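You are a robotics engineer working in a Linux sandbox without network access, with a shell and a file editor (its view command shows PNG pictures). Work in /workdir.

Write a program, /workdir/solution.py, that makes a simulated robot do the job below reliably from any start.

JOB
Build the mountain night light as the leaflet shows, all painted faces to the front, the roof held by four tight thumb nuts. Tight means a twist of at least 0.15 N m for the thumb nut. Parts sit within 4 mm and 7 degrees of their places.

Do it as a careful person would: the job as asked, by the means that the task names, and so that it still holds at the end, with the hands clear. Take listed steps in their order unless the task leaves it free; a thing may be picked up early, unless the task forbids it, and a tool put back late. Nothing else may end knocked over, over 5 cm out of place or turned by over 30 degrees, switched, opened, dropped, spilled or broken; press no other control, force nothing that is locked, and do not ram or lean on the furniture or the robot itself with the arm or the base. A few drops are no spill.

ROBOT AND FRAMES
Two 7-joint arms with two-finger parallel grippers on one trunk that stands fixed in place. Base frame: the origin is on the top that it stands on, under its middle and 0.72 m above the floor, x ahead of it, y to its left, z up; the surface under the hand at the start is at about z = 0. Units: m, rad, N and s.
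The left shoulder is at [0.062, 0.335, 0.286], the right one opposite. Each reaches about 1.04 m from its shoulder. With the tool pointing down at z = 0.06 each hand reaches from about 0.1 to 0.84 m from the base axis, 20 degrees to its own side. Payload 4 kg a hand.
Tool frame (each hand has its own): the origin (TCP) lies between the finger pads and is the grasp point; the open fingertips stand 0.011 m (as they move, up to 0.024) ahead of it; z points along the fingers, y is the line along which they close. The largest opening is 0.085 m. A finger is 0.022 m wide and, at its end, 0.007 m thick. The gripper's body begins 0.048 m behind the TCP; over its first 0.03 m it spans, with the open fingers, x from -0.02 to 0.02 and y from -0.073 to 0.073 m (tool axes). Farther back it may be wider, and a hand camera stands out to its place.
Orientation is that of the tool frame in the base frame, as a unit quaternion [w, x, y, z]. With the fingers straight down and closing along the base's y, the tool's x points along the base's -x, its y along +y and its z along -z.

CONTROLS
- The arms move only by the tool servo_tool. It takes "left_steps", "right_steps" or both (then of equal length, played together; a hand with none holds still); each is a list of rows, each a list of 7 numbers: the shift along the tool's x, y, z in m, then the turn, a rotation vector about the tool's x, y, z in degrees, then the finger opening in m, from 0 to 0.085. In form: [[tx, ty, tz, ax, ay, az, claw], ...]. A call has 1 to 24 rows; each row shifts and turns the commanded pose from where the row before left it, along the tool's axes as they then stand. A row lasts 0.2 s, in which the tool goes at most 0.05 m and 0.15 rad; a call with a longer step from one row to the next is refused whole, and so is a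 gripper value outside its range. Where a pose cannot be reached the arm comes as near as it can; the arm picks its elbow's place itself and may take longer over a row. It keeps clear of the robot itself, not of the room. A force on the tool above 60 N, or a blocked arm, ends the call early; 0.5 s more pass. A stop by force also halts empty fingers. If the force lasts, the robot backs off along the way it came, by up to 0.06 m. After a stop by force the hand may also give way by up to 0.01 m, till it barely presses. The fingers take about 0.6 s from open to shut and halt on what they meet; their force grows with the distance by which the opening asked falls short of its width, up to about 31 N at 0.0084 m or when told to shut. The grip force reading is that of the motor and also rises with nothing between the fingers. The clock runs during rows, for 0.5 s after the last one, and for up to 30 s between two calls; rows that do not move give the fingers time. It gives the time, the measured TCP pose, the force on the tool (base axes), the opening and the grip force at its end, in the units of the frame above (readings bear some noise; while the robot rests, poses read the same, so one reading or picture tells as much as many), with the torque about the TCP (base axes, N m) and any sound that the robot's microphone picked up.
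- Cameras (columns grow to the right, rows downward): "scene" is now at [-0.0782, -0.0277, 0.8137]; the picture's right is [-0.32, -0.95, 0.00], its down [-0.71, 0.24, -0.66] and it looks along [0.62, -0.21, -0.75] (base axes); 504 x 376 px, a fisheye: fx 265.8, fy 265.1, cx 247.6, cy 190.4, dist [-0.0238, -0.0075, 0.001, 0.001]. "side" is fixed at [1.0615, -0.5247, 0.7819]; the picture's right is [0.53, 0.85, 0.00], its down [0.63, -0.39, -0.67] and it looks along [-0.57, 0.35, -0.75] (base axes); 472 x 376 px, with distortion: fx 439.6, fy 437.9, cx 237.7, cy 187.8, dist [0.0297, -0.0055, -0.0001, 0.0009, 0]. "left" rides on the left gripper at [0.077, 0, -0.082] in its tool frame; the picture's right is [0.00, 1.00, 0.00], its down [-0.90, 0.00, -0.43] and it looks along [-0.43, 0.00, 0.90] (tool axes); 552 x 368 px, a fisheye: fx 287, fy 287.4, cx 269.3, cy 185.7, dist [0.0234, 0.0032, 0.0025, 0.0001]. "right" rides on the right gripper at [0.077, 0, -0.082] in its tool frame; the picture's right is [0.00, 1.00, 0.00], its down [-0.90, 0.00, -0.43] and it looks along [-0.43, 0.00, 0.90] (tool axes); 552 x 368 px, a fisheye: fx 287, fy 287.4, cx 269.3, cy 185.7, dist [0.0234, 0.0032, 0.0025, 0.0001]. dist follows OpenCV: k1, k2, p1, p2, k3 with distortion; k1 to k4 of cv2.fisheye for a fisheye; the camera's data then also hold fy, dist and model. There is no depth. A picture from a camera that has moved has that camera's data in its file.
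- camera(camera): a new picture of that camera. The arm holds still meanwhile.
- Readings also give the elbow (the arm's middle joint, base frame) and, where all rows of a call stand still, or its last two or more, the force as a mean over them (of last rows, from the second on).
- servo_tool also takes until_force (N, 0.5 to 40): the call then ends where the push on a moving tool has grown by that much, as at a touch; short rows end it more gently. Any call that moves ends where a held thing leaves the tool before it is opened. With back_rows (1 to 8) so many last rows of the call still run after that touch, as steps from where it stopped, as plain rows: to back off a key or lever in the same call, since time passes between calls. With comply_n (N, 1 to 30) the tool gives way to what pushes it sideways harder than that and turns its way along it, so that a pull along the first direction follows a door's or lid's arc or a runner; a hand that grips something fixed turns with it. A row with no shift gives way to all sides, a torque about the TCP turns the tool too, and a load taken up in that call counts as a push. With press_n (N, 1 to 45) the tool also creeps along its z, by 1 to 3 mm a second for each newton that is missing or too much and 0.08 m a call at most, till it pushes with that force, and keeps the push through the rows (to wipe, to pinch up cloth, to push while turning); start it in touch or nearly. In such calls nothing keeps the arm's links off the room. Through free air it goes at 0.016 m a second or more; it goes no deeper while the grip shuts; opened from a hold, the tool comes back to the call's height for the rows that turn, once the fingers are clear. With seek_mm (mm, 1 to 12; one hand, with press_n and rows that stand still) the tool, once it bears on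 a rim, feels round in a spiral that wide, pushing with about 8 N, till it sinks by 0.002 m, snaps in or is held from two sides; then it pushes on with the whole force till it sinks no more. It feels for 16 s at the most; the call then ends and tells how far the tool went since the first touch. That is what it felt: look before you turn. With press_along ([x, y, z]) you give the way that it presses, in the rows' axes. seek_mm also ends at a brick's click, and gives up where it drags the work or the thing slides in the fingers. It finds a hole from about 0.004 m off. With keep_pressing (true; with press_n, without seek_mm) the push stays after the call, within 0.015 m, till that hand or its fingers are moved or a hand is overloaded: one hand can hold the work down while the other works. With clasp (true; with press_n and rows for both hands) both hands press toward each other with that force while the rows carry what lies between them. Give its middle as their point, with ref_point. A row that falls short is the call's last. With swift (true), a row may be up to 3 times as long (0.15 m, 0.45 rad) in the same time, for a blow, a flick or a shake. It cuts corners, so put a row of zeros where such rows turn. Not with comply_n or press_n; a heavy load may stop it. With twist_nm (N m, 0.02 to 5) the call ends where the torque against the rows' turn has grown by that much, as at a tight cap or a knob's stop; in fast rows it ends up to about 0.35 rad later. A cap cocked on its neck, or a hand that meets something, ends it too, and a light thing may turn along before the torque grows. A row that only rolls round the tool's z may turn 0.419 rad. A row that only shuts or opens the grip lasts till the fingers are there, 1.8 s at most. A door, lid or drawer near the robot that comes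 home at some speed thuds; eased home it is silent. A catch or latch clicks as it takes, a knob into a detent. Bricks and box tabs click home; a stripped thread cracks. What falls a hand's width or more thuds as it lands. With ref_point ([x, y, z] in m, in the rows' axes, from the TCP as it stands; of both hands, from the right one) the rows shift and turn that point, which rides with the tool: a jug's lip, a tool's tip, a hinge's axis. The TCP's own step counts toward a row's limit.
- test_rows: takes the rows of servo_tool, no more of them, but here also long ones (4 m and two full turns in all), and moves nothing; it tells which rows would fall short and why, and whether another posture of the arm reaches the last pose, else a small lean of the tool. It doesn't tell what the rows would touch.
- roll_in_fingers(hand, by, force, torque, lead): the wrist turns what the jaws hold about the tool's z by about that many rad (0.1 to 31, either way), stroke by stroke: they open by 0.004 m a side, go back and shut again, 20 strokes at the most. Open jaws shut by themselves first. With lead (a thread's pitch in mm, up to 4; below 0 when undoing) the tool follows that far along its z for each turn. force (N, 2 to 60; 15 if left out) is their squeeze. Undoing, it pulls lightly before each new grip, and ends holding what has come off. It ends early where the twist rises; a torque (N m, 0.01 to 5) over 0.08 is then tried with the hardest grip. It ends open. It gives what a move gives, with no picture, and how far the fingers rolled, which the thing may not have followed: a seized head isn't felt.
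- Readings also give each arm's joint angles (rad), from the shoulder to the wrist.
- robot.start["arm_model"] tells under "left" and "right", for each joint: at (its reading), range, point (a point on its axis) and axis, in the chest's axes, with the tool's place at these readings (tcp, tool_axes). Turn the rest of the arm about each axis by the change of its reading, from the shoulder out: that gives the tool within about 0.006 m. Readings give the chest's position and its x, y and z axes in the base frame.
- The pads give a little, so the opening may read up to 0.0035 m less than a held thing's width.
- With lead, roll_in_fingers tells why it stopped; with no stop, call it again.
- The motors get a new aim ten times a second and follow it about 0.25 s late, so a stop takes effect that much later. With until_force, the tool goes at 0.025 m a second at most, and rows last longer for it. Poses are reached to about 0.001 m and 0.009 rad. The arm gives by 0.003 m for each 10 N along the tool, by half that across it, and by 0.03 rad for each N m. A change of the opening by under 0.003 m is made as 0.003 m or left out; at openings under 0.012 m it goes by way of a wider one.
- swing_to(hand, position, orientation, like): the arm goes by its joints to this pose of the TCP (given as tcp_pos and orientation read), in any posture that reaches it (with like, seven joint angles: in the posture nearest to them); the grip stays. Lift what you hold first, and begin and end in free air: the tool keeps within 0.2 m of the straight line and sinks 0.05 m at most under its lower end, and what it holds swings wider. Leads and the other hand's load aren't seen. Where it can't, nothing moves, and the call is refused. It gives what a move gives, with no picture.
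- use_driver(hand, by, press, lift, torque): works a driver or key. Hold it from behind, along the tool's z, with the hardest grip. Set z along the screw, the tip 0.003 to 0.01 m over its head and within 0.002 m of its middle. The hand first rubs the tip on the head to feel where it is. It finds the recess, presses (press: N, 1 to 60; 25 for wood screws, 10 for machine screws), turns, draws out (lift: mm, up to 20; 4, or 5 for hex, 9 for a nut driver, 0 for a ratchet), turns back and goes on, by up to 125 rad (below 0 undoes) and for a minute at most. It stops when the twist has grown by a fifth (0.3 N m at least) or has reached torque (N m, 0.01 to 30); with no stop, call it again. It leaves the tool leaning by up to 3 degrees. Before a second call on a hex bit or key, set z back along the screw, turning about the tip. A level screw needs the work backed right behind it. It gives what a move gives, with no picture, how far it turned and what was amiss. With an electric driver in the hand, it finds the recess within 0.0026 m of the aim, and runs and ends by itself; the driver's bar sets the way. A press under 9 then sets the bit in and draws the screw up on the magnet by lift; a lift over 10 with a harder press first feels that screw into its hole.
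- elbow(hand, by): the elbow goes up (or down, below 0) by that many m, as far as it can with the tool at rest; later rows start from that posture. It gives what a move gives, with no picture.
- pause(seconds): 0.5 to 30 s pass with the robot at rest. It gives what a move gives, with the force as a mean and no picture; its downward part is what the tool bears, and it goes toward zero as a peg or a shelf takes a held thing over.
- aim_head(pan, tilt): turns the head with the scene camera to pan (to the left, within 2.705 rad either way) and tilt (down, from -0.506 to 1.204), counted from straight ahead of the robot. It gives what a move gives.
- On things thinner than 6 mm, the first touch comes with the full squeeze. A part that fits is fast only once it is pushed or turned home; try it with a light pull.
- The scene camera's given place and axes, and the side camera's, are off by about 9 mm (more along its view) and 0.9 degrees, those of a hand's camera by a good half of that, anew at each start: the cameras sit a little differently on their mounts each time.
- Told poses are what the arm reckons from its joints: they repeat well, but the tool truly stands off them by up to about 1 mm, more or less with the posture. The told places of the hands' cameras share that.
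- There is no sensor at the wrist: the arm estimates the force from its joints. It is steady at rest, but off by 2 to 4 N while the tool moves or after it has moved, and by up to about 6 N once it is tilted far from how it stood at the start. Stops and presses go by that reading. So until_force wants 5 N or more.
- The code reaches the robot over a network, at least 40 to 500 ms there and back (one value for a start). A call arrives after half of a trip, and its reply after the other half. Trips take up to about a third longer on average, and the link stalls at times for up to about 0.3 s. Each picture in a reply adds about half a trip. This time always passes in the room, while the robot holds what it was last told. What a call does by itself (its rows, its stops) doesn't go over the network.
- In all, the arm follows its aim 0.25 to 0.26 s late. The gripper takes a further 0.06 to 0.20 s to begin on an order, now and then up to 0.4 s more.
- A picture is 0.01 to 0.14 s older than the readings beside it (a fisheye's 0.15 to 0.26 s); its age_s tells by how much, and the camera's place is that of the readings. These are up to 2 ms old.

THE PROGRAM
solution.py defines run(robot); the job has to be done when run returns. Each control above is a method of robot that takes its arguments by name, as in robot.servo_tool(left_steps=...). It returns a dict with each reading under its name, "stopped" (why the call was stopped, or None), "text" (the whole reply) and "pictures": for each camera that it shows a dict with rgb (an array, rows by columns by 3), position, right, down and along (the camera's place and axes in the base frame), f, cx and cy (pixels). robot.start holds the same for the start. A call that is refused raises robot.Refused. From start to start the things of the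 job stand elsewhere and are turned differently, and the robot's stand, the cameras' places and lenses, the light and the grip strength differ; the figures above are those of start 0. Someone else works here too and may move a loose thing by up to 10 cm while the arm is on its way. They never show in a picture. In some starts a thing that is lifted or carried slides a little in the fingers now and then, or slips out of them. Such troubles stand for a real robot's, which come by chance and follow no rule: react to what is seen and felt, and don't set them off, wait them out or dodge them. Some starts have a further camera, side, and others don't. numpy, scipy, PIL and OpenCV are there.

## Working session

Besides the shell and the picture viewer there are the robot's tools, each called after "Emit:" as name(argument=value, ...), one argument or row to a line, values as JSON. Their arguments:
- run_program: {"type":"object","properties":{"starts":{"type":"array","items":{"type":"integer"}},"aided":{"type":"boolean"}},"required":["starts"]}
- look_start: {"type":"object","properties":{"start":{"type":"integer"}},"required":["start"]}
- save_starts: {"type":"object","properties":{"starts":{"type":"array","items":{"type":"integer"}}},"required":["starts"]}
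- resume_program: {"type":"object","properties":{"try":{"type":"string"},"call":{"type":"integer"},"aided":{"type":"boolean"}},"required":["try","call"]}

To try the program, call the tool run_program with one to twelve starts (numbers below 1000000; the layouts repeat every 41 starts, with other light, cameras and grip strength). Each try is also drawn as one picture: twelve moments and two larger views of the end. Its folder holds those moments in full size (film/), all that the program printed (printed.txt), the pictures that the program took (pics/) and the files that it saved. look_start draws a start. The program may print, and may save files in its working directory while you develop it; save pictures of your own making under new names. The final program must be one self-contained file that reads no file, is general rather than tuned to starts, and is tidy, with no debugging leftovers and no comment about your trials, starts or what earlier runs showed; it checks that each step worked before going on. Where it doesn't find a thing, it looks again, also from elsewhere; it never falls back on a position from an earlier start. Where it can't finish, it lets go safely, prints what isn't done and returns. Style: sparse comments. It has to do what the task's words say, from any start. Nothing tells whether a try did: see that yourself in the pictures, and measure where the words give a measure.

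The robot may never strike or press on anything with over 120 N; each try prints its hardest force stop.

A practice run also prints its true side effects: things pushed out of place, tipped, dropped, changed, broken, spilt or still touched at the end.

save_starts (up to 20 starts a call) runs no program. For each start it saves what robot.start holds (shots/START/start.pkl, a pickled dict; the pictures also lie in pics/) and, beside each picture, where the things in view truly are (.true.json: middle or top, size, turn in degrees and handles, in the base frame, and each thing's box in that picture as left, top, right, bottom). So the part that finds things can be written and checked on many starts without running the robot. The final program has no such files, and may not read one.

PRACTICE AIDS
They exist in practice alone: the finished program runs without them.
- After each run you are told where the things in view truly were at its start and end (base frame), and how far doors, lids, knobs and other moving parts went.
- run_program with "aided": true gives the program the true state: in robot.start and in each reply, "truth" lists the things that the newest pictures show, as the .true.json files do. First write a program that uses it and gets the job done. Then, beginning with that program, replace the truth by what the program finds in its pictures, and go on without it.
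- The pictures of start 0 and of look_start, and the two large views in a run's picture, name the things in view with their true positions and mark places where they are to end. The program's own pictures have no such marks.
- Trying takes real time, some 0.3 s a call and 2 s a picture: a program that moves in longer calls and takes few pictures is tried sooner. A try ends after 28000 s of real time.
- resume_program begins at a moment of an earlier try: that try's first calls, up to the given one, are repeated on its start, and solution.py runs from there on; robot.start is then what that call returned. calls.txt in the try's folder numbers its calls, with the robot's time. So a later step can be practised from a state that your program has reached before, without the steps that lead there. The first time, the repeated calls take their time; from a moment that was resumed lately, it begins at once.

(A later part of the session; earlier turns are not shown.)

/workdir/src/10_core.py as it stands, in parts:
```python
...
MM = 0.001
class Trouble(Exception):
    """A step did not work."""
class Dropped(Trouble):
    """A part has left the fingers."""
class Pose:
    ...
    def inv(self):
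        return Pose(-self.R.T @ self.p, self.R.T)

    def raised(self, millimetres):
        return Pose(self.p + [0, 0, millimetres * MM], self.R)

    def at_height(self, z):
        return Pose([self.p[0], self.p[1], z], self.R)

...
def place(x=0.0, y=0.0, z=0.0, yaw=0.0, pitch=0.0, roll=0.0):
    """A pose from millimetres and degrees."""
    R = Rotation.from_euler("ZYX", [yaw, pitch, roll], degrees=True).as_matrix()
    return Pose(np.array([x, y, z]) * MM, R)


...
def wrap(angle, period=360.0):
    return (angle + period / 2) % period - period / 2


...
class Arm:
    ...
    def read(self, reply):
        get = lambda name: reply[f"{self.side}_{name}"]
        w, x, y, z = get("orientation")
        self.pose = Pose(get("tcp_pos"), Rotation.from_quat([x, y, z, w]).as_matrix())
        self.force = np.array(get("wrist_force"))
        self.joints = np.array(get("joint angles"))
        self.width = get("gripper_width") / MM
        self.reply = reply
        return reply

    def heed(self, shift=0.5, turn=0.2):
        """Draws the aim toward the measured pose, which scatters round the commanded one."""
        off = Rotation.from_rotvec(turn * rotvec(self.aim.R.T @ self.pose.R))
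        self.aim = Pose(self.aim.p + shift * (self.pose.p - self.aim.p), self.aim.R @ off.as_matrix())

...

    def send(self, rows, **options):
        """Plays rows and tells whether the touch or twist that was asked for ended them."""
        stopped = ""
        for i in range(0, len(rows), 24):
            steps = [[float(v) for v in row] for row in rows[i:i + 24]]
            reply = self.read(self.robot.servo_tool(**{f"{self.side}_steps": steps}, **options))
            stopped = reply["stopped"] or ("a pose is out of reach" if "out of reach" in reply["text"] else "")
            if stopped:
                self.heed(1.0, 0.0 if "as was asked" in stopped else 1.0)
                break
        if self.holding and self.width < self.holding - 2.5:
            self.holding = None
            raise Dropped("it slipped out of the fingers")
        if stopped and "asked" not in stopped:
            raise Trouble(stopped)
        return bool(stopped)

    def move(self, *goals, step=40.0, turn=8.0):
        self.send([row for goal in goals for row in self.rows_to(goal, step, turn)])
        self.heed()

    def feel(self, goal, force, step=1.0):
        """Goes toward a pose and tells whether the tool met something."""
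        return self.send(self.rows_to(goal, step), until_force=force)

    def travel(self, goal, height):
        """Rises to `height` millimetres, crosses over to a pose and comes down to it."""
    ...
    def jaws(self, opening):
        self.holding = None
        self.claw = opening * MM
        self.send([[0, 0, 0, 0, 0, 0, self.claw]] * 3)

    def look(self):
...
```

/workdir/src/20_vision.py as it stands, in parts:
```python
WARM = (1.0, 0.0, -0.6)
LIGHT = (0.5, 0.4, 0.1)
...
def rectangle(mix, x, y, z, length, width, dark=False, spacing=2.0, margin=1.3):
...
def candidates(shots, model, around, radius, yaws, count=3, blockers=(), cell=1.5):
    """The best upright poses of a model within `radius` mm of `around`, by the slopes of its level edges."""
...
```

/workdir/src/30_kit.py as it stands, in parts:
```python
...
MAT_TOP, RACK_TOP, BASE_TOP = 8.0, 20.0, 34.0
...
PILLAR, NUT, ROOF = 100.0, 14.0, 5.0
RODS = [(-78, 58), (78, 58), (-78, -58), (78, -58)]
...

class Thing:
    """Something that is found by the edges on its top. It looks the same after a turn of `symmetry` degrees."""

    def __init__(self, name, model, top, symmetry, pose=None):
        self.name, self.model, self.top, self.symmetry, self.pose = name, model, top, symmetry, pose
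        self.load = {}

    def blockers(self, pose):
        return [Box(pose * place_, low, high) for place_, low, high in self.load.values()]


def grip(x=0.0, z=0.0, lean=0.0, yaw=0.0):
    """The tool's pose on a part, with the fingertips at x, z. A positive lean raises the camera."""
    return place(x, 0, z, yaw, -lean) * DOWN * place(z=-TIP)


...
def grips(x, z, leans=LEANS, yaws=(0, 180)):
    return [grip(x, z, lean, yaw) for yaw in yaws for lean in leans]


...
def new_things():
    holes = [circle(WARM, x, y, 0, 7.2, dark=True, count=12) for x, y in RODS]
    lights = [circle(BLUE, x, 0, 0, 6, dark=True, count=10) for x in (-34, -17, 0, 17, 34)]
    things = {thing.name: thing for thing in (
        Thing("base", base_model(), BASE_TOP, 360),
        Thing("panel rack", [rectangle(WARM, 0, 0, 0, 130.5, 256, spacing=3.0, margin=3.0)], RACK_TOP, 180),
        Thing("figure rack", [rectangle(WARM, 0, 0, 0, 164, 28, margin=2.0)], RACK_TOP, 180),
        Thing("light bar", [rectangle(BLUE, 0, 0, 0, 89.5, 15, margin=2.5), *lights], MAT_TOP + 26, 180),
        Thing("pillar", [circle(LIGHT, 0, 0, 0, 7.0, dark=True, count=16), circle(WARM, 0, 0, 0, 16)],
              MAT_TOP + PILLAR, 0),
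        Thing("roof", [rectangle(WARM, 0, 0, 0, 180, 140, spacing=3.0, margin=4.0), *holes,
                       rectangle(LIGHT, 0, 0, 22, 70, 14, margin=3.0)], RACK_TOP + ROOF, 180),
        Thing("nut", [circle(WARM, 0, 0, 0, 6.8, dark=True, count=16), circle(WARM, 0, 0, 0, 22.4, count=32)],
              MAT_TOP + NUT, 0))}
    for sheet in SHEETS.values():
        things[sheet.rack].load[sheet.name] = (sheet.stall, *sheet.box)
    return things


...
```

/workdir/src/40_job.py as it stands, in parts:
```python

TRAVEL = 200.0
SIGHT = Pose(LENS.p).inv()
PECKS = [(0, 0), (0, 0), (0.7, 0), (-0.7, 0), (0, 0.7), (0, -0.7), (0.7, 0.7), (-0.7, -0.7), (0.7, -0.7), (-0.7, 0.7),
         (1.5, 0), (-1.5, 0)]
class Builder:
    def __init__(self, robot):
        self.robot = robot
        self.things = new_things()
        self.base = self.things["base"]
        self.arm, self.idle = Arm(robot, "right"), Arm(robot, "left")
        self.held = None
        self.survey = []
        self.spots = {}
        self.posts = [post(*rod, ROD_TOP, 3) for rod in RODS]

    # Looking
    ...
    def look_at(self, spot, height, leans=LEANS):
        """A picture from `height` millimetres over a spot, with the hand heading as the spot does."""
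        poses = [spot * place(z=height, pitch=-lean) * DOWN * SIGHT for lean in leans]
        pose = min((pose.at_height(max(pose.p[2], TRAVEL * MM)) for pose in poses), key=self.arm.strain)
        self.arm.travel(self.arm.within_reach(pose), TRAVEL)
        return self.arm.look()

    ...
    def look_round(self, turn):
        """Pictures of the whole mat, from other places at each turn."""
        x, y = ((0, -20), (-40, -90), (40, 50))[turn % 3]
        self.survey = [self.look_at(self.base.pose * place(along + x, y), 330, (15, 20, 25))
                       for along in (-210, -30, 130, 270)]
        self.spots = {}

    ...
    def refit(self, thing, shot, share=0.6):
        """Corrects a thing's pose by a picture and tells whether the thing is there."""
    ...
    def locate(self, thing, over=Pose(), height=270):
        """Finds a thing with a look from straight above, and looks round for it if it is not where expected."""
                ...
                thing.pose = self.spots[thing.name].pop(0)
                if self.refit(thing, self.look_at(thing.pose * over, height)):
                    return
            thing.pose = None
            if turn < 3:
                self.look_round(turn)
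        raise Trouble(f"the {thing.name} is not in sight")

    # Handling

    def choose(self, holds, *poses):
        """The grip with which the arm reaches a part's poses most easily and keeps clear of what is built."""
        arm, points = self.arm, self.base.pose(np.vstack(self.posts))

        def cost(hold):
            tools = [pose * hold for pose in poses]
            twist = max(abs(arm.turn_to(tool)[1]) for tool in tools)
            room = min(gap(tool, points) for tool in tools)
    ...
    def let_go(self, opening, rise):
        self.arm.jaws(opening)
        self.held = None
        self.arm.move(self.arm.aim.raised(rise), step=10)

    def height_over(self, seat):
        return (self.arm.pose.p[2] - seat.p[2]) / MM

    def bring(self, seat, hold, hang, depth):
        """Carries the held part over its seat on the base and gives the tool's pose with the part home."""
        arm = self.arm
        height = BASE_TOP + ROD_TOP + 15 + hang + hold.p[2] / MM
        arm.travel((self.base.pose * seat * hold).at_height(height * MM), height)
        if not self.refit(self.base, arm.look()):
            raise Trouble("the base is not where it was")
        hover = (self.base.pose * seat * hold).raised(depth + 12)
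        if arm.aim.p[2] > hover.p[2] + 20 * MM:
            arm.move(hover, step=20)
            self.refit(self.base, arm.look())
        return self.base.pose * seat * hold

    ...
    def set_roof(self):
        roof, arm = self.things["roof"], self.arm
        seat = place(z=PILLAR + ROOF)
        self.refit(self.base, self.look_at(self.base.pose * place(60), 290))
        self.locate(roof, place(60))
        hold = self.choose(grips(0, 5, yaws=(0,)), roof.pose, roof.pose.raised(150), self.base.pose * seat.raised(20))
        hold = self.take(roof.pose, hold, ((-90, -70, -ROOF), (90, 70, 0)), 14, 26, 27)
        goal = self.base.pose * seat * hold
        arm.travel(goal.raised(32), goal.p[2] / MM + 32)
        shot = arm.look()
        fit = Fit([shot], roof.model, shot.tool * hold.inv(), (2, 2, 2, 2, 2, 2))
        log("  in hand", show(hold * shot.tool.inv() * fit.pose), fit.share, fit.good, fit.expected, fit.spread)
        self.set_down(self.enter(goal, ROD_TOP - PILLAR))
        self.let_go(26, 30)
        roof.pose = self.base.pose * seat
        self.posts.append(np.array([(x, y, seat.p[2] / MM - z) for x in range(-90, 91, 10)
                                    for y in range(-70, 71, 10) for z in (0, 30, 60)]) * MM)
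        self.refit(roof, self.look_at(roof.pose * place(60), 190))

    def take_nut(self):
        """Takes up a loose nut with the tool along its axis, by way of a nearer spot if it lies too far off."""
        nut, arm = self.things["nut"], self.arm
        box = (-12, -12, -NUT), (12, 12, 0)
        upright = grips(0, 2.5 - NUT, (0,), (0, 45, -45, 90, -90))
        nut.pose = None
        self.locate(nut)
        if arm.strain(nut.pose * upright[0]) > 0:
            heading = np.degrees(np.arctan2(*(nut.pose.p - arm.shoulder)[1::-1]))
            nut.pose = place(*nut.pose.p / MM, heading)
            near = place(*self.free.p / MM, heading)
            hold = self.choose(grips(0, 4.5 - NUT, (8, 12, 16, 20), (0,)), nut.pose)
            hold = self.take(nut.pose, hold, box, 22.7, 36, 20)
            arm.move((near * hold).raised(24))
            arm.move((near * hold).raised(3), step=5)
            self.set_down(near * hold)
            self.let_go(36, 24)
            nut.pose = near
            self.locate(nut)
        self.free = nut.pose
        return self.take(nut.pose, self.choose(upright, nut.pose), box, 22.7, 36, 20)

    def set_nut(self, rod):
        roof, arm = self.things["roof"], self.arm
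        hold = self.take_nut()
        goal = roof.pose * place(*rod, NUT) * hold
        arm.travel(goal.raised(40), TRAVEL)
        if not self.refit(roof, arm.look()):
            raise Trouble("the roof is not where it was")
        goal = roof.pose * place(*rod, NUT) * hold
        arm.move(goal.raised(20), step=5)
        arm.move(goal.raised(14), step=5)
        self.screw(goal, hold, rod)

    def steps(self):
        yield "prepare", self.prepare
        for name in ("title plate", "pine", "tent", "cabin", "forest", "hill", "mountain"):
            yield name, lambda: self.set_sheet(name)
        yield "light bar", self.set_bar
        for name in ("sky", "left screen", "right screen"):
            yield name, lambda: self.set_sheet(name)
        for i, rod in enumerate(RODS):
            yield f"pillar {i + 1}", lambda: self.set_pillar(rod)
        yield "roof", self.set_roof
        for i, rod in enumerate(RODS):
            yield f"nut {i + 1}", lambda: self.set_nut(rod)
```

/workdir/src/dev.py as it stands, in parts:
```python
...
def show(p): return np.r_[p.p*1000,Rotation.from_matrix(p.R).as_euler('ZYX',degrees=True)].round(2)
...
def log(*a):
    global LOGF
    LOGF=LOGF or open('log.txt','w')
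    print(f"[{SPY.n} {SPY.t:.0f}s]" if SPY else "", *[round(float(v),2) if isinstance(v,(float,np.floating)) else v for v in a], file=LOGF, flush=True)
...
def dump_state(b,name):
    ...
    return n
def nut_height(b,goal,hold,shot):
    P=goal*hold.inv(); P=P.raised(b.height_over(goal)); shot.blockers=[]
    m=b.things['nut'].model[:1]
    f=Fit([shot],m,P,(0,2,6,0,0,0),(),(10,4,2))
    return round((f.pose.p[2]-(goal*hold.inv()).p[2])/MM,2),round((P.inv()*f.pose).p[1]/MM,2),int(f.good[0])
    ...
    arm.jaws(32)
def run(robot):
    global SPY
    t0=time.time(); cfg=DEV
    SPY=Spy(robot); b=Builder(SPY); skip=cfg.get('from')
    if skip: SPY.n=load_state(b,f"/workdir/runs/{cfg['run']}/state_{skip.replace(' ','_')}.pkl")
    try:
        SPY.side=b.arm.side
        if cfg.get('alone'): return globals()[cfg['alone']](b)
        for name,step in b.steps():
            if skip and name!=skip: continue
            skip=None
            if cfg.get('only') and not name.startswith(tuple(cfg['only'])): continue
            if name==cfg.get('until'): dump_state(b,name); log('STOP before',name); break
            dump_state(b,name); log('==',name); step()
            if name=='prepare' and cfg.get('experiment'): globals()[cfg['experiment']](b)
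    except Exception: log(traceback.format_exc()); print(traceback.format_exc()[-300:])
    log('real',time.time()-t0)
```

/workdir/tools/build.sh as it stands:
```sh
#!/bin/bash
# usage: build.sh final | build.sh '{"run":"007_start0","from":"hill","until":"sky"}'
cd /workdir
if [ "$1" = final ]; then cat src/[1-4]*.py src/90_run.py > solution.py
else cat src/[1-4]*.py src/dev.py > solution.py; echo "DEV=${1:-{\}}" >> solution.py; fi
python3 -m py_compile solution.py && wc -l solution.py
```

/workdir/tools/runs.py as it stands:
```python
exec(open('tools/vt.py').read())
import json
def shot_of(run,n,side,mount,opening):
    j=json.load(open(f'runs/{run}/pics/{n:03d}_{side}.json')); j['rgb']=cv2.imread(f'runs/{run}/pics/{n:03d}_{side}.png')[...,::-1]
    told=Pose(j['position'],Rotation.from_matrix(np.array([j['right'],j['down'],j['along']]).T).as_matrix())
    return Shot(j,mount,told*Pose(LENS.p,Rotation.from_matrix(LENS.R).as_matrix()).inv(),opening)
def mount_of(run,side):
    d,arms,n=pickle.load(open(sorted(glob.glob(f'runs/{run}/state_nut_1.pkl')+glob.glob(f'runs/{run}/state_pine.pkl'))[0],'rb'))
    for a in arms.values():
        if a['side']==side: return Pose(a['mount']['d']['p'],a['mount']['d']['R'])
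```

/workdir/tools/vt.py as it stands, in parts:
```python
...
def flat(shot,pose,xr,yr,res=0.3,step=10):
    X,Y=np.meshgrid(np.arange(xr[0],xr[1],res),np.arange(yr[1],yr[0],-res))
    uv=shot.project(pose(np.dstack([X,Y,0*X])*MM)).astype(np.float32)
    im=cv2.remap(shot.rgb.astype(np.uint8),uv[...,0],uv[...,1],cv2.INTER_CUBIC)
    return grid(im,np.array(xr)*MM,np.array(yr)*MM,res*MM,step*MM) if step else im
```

```bash
cd /workdir; cut -c1-250 runs/012_start10/log.txt
```

```text
[284 528s] open a mean -0.06 sd 0.05 lag 0.09 
   T [ 0.    0.   -0.06 -0.13 -0.13 -0.01 -0.14 -0.07 -0.08 -0.04 -0.01 -0.08] 
   L [ 0.12  0.1  -0.03  0.19  0.06  0.15  0.13 -0.15  0.23  0.14 -0.    0.19] 
   W [34.3 34.3 34.3 34.8 34.3 34.3 34.3 34.3 34.3 34.3 34.3 34.3]
[297 543s] open b mean -0.03 sd 0.05 lag 0.14 
   T [-0.03 -0.02  0.05  0.   -0.05 -0.04 -0.04 -0.07 -0.08  0.05 -0.07 -0.11] 
   L [ 0.12  0.45  0.09  0.3   0.29  0.04  0.13  0.19  0.12  0.03 -0.11  0.08] 
   W [34.3 34.3 34.3 34.3 34.3 34.3 34.3 34.3 34.3 34.3 34.3 34.3]
[300 545s]    open -70 pos [447.4 -98.2 168.9] yaw 14.25 F [-1.8 -0.5 -0.1] T [0.12, -0.21, -0.1] w 34.3 PIC  []
[319 568s] shut high mean 0.18 sd 0.07 lag 0.41 
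   T [0.17 0.16 0.11 0.12 0.09 0.11 0.24 0.2  0.2  0.21 0.23 0.27 0.27 0.31 0.25 0.14 0.05 0.18] 
   L [0.69 0.43 0.53 0.18 0.39 0.26 0.23 0.53 0.46 0.24 0.35 0.54 0.58 0.56 0.6  0.24 0.29 0.29] 
   W [22.7 22.7 22.7 22.7 22.7 22.7 22.7 22.7 22.7 22.7 22.7 22.4 22.7 22.7 22.7 22.7 22.7 22.4]
[321 569s]    end 2 pos [446.7 -99.  168.7] yaw -57.64 F [-0.9 -1.3  0. ] T [0.45, -0.16, 0.07] w 22.4 PIC  []
[343 596s] shut low mean 0.14 sd 0.08 lag 0.43 
   T [0.11 0.19 0.12 0.19 0.15 0.1  0.04 0.12 0.21 0.29 0.18 0.22 0.15 0.25 0.2  0.07 0.   0.  ] 
   L [0.32 0.53 0.63 0.5  0.49 0.25 0.44 0.38 0.56 0.22 0.44 0.3  0.68 0.54 0.59 0.22 0.38 0.28] 
   W [22.4 22.7 22.7 22.7 22.7 22.7 22.4 22.7 22.7 22.7 22.7 22.7 22.4 22.7 22.7 22.7 22.7 22.7]
[345 597s]    end 2 pos [446.8 -98.4 164.6] yaw -57.64 F [-0.1 -0.8  1.6] T [0.19, -0.12, -0.01] w 22.7 PIC  []
[350 605s]    before fast -148 pos [446.5 -98.3 164.9] yaw 92.43 F [-3.7 -1.6  2.7] T [0.3, -0.41, 0.02] w 22.7 PIC  []
[351 609s]    fast 2 pos [446.8 -98.  164.6] yaw -57.64 F [-3.   0.6 -1.7] T [0.22, -0.12, 0.03] w 22.7   []
[353 610s]    after fast 2 pos [446.8 -98.  164.6] yaw -57.64 F [-2.8  0.7 -1.4] T [0.21, -0.12, 0.05] w 22.7 PIC  []
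[377 638s] undo mean -0.07 sd 0.1 lag -0.23 
   T [-0.34 -0.33 -0.19 -0.16 -0.12 -0.12  0.06  0.01  0.03 -0.03 -0.08 -0.06 -0.04 -0.07 -0.06  0.03  0.01  0.02  0.06 -0.01 -0.1  -0.09 -0.12 -0.1 ] 
   L [-0.51 -0.54 -0.47 -0.23 -0.4  -0.32 -0.31 -0.16 -0.29  0.01 -0.4  -0.35 -0.22 -0.2  -0.19 -0.09 -0.21 -0.   -0.25 -0.15 -0.29  0.16 -0.08 -0.08] 
   W [22.7 22.7 22.7 22.7 22.7 22.7 22.7 22.7 22.7 22.7 22.7 22.7 22.7 22.7 22.7 22.7 22.7 22.7 22.7 22.7 22.7 22.7 22.7 22.7]
[379 639s]    undone -70 pos [447.2 -98.5 164.2] yaw 14.25 F [-1.3  0.1 -0.1] T [0.18, -0.32, -0.04] w 22.7 PIC  []
[407 672s] redo mean 0.08 sd 0.09 lag 0.18 
   T [-0.14 -0.08 -0.02  0.01  0.08  0.07  0.01  0.    0.04  0.04  0.03  0.    0.11  0.1   0.11  0.18  0.08  0.02  0.06  0.16  0.23  0.2   0.21  0.26  0.23  0.11  0.1   0.04] 
   L [ 0.06 -0.05 -0.03  0.21  0.12  0.02 -0.07  0.17 -0.05 -0.05  0.16 -0.1   0.34  0.04  0.2  -0.02  0.44  0.28  0.24  0.15  0.28  0.36  0.59  0.46  0.28  0.35  0.2   0.47] 
   W [22.7 22.7 22.7 22.7 22.7 22.7 22.7 22.7 22.7 22.7 22.7 22.7 22.7 22.4 22.4 22.4 22.4 22.4 22.4 22.4 22.4 22.4 22.7 22.7 22.7 22.7 22.7 22.7]
[409 673s]    redone 14 pos [447.5 -97.7 164.6] yaw -69.38 F [ 0.  -0.8 -1.4] T [0.13, -0.18, -0.01] w 22.7 PIC  []
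```

```bash
cd /workdir
grep -h gripped runs/00[78]_*/log.txt /dev/null | head -0; for r in runs/00[678]_*; do echo $r $(grep -h gripped $r/log.txt $r/printed.txt 2>/dev/null | sed 's/.*\] \([0-9.]*\) \([0-9.]*\) \[.*/\2/' | head -3); done
cat > /tmp/a.py <<'E'
exec(open('tools/runs.py').read())
rows=[]
for run,side in (('008_start10','right'),('008_start37','left'),('008_start19','right'),('008_start3','right'),('008_start2','right')):
    d,arms,n=pickle.load(open(f'runs/{run}/state_nut_1.pkl','rb'))
    side=arms['arm']['side']; mount=mount_of(run,side)
    r=d['things']['roof']['d']['pose']['d']; P=Pose(r['p'],r['R'])
    r=d['base']['d']['pose']['d']; B=Pose(r['p'],r['R'])
    best=None
    for f in sorted(glob.glob(f'runs/{run}/pics/*_{side}.png')):
        n=int(f.split('/')[-1][:3]); s=shot_of(run,n,side,mount,26)
        e=(P.inv()*s.eye).p/MM
        if abs(e[0]-60)<6 and abs(e[1])<6 and 180<e[2]<200: best=(n,s)
    if not best: continue
    n,s=best; print(run,n,show(B.inv()*P))
    rows.append(np.hstack([flat(s,B*place(x,y,116),(-12,12),(-12,12),0.1,0) for x,y in RODS]+[cv2.resize(s.rgb.astype(np.uint8),(360,240))]))
cv2.imwrite('view/a.png',np.vstack(rows)[...,::-1])
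E
python3 /tmp/a.py
```

```text
runs/006_start0 [36 67s] gripped 4.0 27.2 [-0.5 -0.7 -0.1] [60 103s] gripped 4.0 27.3 [ 0.8 -2.1 -0.3] [83 131s] gripped 4.0 27.1 [ 0.8 -2.3 -0.4]
runs/006_start3 [38 80s] gripped 3.8 20.4 [1. 0.7 0.4] [61 115s] gripped 3.8 20.3 [-0.8 0.7 1.2] [84 148s] gripped 3.8 20.2 [0.8 0. 0.8]
runs/007_start14 36.9
runs/007_start19 35.3 39.9 39.6
runs/007_start2 17.9 17.2 17.2
runs/007_start27 29.1 28.9 28.5
runs/007_start39 30.8 31.0 30.8
runs/007_start7 24.3 24.1 23.8
runs/008_start10 30.4 31.1 30.6
runs/008_start19 43.5 44.0 43.7
runs/008_start2 20.4 21.1 20.6
runs/008_start3 24.6 23.7 23.9
runs/008_start37 31.8 32.2 31.7
008_start10 234 [  0.78  -0.14 105.04   0.2    0.     0.  ]
008_start19 237 [  0.37  -0.03 105.15   0.16   0.     0.  ]
008_start3 229 [ -0.13  -0.55 104.98   0.06   0.     0.  ]
008_start2 227 [ -0.61  -0.26 104.43  -0.26   0.     0.  ]
```

View /workdir/view/a.png

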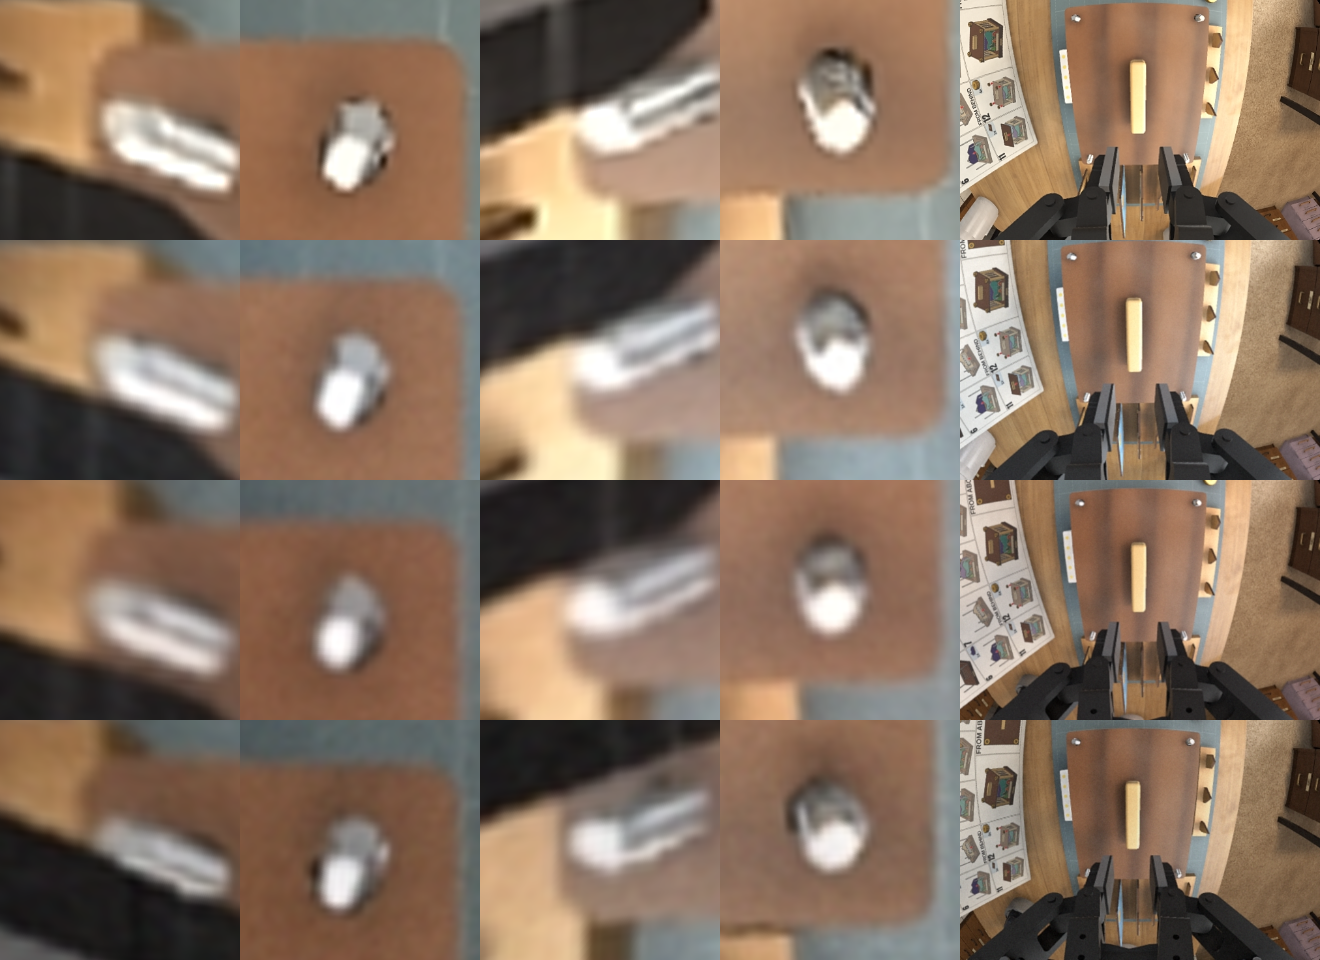

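```bash
cd /workdir
python3 - <<'E'
p='src/10_core.py'; s=open(p).read()
s=s.replace("""        self.joints = np.array(get("joint angles"))
""","""        self.twist, self.squeeze = get("torque")[2], get("grasp_force")
        self.joints = np.array(get("joint angles"))
""")
s=s.replace("""    def send(self, rows, **options):""","""    def rows_round(self, angle, sink=0.0, step=23.0):
        \"\"\"Rows that roll the tool clockwise about its own axis while it sinks by some millimetres.\"\"\"
        n = int(np.ceil(abs(angle) / step))
        self.aim = self.aim * place(z=sink, yaw=angle)
        return [[0, 0, sink * MM / n, 0, 0, angle / n, self.claw]] * n

    def rows_still(self, opening, count=1):
        self.claw = opening * MM
        return [[0, 0, 0, 0, 0, 0, self.claw]] * count

    def send(self, rows, **options):""")
s=s.replace("""        self.claw = opening * MM
        self.send([[0, 0, 0, 0, 0, 0, self.claw]] * 3)
""","""        self.send(self.rows_still(opening, 3))
""")
open(p,'w').write(s)

p='src/30_kit.py'; s=open(p).read()
s=s.replace("""class Thing:""","""def roof_model(z=0.0):
    return [rectangle(WARM, 0, 0, z, 180, 140, spacing=3.0, margin=4.0),
            rectangle(LIGHT, 0, 0, z + 22, 70, 14, margin=3.0)]


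class Thing:""")
s=s.replace("""        Thing("roof", [rectangle(WARM, 0, 0, 0, 180, 140, spacing=3.0, margin=4.0), *holes,
                       rectangle(LIGHT, 0, 0, 22, 70, 14, margin=3.0)], RACK_TOP + ROOF, 180),
""","""        Thing("roof", roof_model() + holes, RACK_TOP + ROOF, 180),
""")
open(p,'w').write(s)

p='src/40_job.py'; s=open(p).read()
s=s.replace("""    # Handling
""","""    def find_base_again(self):
        shot = self.look_at(self.base.pose * place(30), 420)
        last = self.base.pose
        for _, self.base.pose in candidates([shot], self.base.model, last, 130, np.arange(-45, 46, 3.0)):
            if self.refit(self.base, shot, 0.5):
                return
        self.base.pose = last
        raise Trouble("the base is not in sight")

    def watch_base(self, look):
        \"\"\"Corrects the base's pose by the picture that `look` takes of it, wherever it now stands.\"\"\"
        if not self.refit(self.base, look()):
            self.find_base_again()
            if not self.refit(self.base, look(), 0.5):
                raise Trouble("the base is not clearly seen")

    # Handling
""")
s=s.replace("""        arm.travel((self.base.pose * seat * hold).at_height(height * MM), height)
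        if not self.refit(self.base, arm.look()):
            raise Trouble("the base is not where it was")
        hover""","""
        def look():
            arm.travel((self.base.pose * seat * hold).at_height(height * MM), height)
            return arm.look()

        self.watch_base(look)
        hover""")
s=s.replace("""        self.refit(self.base, self.look_at(self.base.pose * place(60), 290))
        self.locate(roof, place(60))""","""        self.watch_base(lambda: self.look_at(self.base.pose * place(60), 290))
        self.locate(roof, place(60))""")
s=s.replace("""        roof.pose = self.base.pose * seat
        self.posts""","""        self.base.model, self.base.load = roof_model(PILLAR + ROOF), {}
        self.posts""")
s=s.replace("""        self.refit(roof, self.look_at(roof.pose * place(60), 190))
""","")
s=s.replace("""        upright = grips(0, 2.5 - NUT, (0,), (0, 45, -45, 90, -90))
""","""        upright = grip(0, 2.5 - NUT)
""").replace("upright[0]","upright").replace("self.choose(upright, nut.pose)","self.choose([upright], nut.pose)")
a=s.index("    def set_nut(self"); b=s.index("    def steps(self")
s=s[:a]+'''    def start_nut(self, seat):
        """Sets the held nut on a rod and gives it its first turn."""
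        arm = self.arm
        arm.travel(seat.raised(22), TRAVEL)
        arm.move(seat.raised(17), step=5)
        for x, y in self.dev_pecks():
            goal = Pose(seat.p + self.base.pose.R @ [x * MM, y * MM, 0], seat.R)
            arm.move(goal.raised(13), step=4)
            log("  before", (arm.pose.p - seat.p) / MM @ self.base.pose.R, arm.force)
            for force in (5, 8):
                stopped = arm.feel(goal.raised(4), force)
                log("  nut entry", (x, y), stopped, (arm.pose.p - seat.p) / MM @ self.base.pose.R, arm.force)
            if self.height_over(seat) < 10.0 and np.hypot(x, y) < 2:
                arm.send(arm.rows_round(STROKE, 1.5))
                log("  first turn", (arm.pose.p - seat.p) / MM @ self.base.pose.R, arm.force)
                return goal
            arm.move(goal.raised(13), step=4)
        raise Trouble("the nut does not go on the rod")

    def twists(self, count):
        """The torque against some small turns, by the wrist's reading and by how far the wrist lags."""
        arm, readings = self.arm, []
        for _ in range(count):
            arm.send(arm.rows_round(4, step=2))
            readings.append((arm.twist, wrap(arm.pose.yaw - arm.aim.yaw) / 1.5))
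        log("  twists", np.mean(readings, 0), np.array(readings).T.round(2).tolist(), arm.squeeze)
        return np.mean(readings, 1)

    def tighten(self, seat):
        arm = self.arm
        squeeze = 20.5 if arm.squeeze > 33 else 0
        arm.holding, self.held = None, None
        for stroke in range(20):
            rise = (seat.p[2] - arm.aim.p[2]) / MM + 2.5
            arm.send(arm.rows_still(31) + arm.rows_round(-STROKE, -rise) + arm.rows_still(31)
                     + arm.rows_still(squeeze) + arm.rows_round(STROKE, 0.8))
            log("  stroke", stroke, (arm.pose.p - seat.p) / MM @ self.base.pose.R, arm.force, arm.twist,
                wrap(arm.pose.yaw - arm.aim.yaw) / 1.5, arm.width, arm.squeeze)
            if abs(arm.width - 22.7) > 1.5:
                raise Dropped("the nut is not on its rod")
            if stroke in (1, 4, 6, 8):
                arm.look()
            if stroke >= 10 and stroke % 2 == 0:
                arm.send(arm.rows_still(31) + arm.rows_round(-110))
                free = self.twists(6).mean()
                arm.jaws(0)
                felt = []
                while len(felt) < 12 and not (felt and np.mean(felt[-3:]) > 0.3):
                    felt.extend(self.twists(3) - free)
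                arm.send(arm.rows_still(31) + arm.rows_round(110 - 4 * (6 + len(felt))))
                log("  tight?", np.mean(felt), max(np.convolve(felt, [1 / 3] * 3, "valid")))
                if np.mean(felt) > 0.08:
                    return
        raise Trouble("the nut does not come tight")

    def set_nut(self, rod):
        arm, seat = self.arm, place(*rod, PILLAR + ROOF + NUT, STROKE / 2)
        hold = self.take_nut()
        self.watch_base(lambda: self.look_at(self.base.pose * place(40), 400))
        self.tighten(self.start_nut(self.base.pose * seat * hold))
        self.dev_undo(rod)
        self.let_go(34, 30)
        arm.look()
        self.base.load[rod] = (seat, (-12, -12, -NUT), (12, 12, 0))

'''+s[b:]
s=s.replace("TRAVEL = 200.0\n","TRAVEL = 200.0\nSTROKE = 200.0\n")
s=s.replace("""        self.spots = {}
        self.posts = [""","""        self.spots = {}
        self.free = None
        self.posts = [""")
open(p,'w').write(s)

p='src/dev.py'; s=open(p).read()
a=s.index("def nut_height("); b=s.index("def run(robot):")
s=s[:a]+'''def dev_pecks(b):
    return ([(2.2,0)] if len(b.base.load)==3 else [])+PECKS
def dev_undo(b,rod):
    if rod!=RODS[-1]: return
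    arm=b.arm; arm.jaws(0); T=[]
    for i in range(14):
        arm.send(arm.rows_round(-3,step=1.5)); T.append((arm.twist,wrap(arm.pose.yaw-arm.aim.yaw)/1.5))
    log('  undo',np.array(T).T.round(2).tolist())
    arm.send(arm.rows_round(42)); b.twists(6)
Builder.dev_pecks=dev_pecks; Builder.dev_undo=dev_undo
'''+s[b:]
s=s.replace("""            dump_state(b,name); log('==',name); step()
""","""            dump_state(b,name); log('==',name)
            try: step()
            except Trouble as e:
                if name=='prepare': raise
                log('TROUBLE',name,repr(e),traceback.format_exc()[-600:]); print('TROUBLE',name,repr(e))
                b.arm.look(); b.arm.heed(1,1)
                if b.held and not isinstance(e,Dropped): b.arm.jaws(b.arm.width+10)
                b.held=None; b.arm.holding=None; b.arm.move(b.arm.aim.raised(60),step=10); b.look_round(0)
""")
s=s.replace("    except Exception: log(","        b.arm.travel(b.arm.aim.raised(60),TRAVEL); b.look_at(b.base.pose*place(40),400)\n    except Exception: log(")
open(p,'w').write(s)
E
tools/build.sh '{"run":"008_start19","from":"nut 1","until":"nut 2"}'; grep -n "roof" src/dev.py; sed -n 196,203p runs/008_start19/calls.txt; grep -n "nut 1" runs/008_start19/log.txt
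```

```text
1049 solution.py
196 334.1 s servo_tool
197 335.7 s servo_tool
198 337.2 s servo_tool
199 338.6 s pause
200 339.0 s camera
201 341.6 s servo_tool
202 343.0 s pause
203 343.4 s camera
59:[200 339s] == nut 1
```

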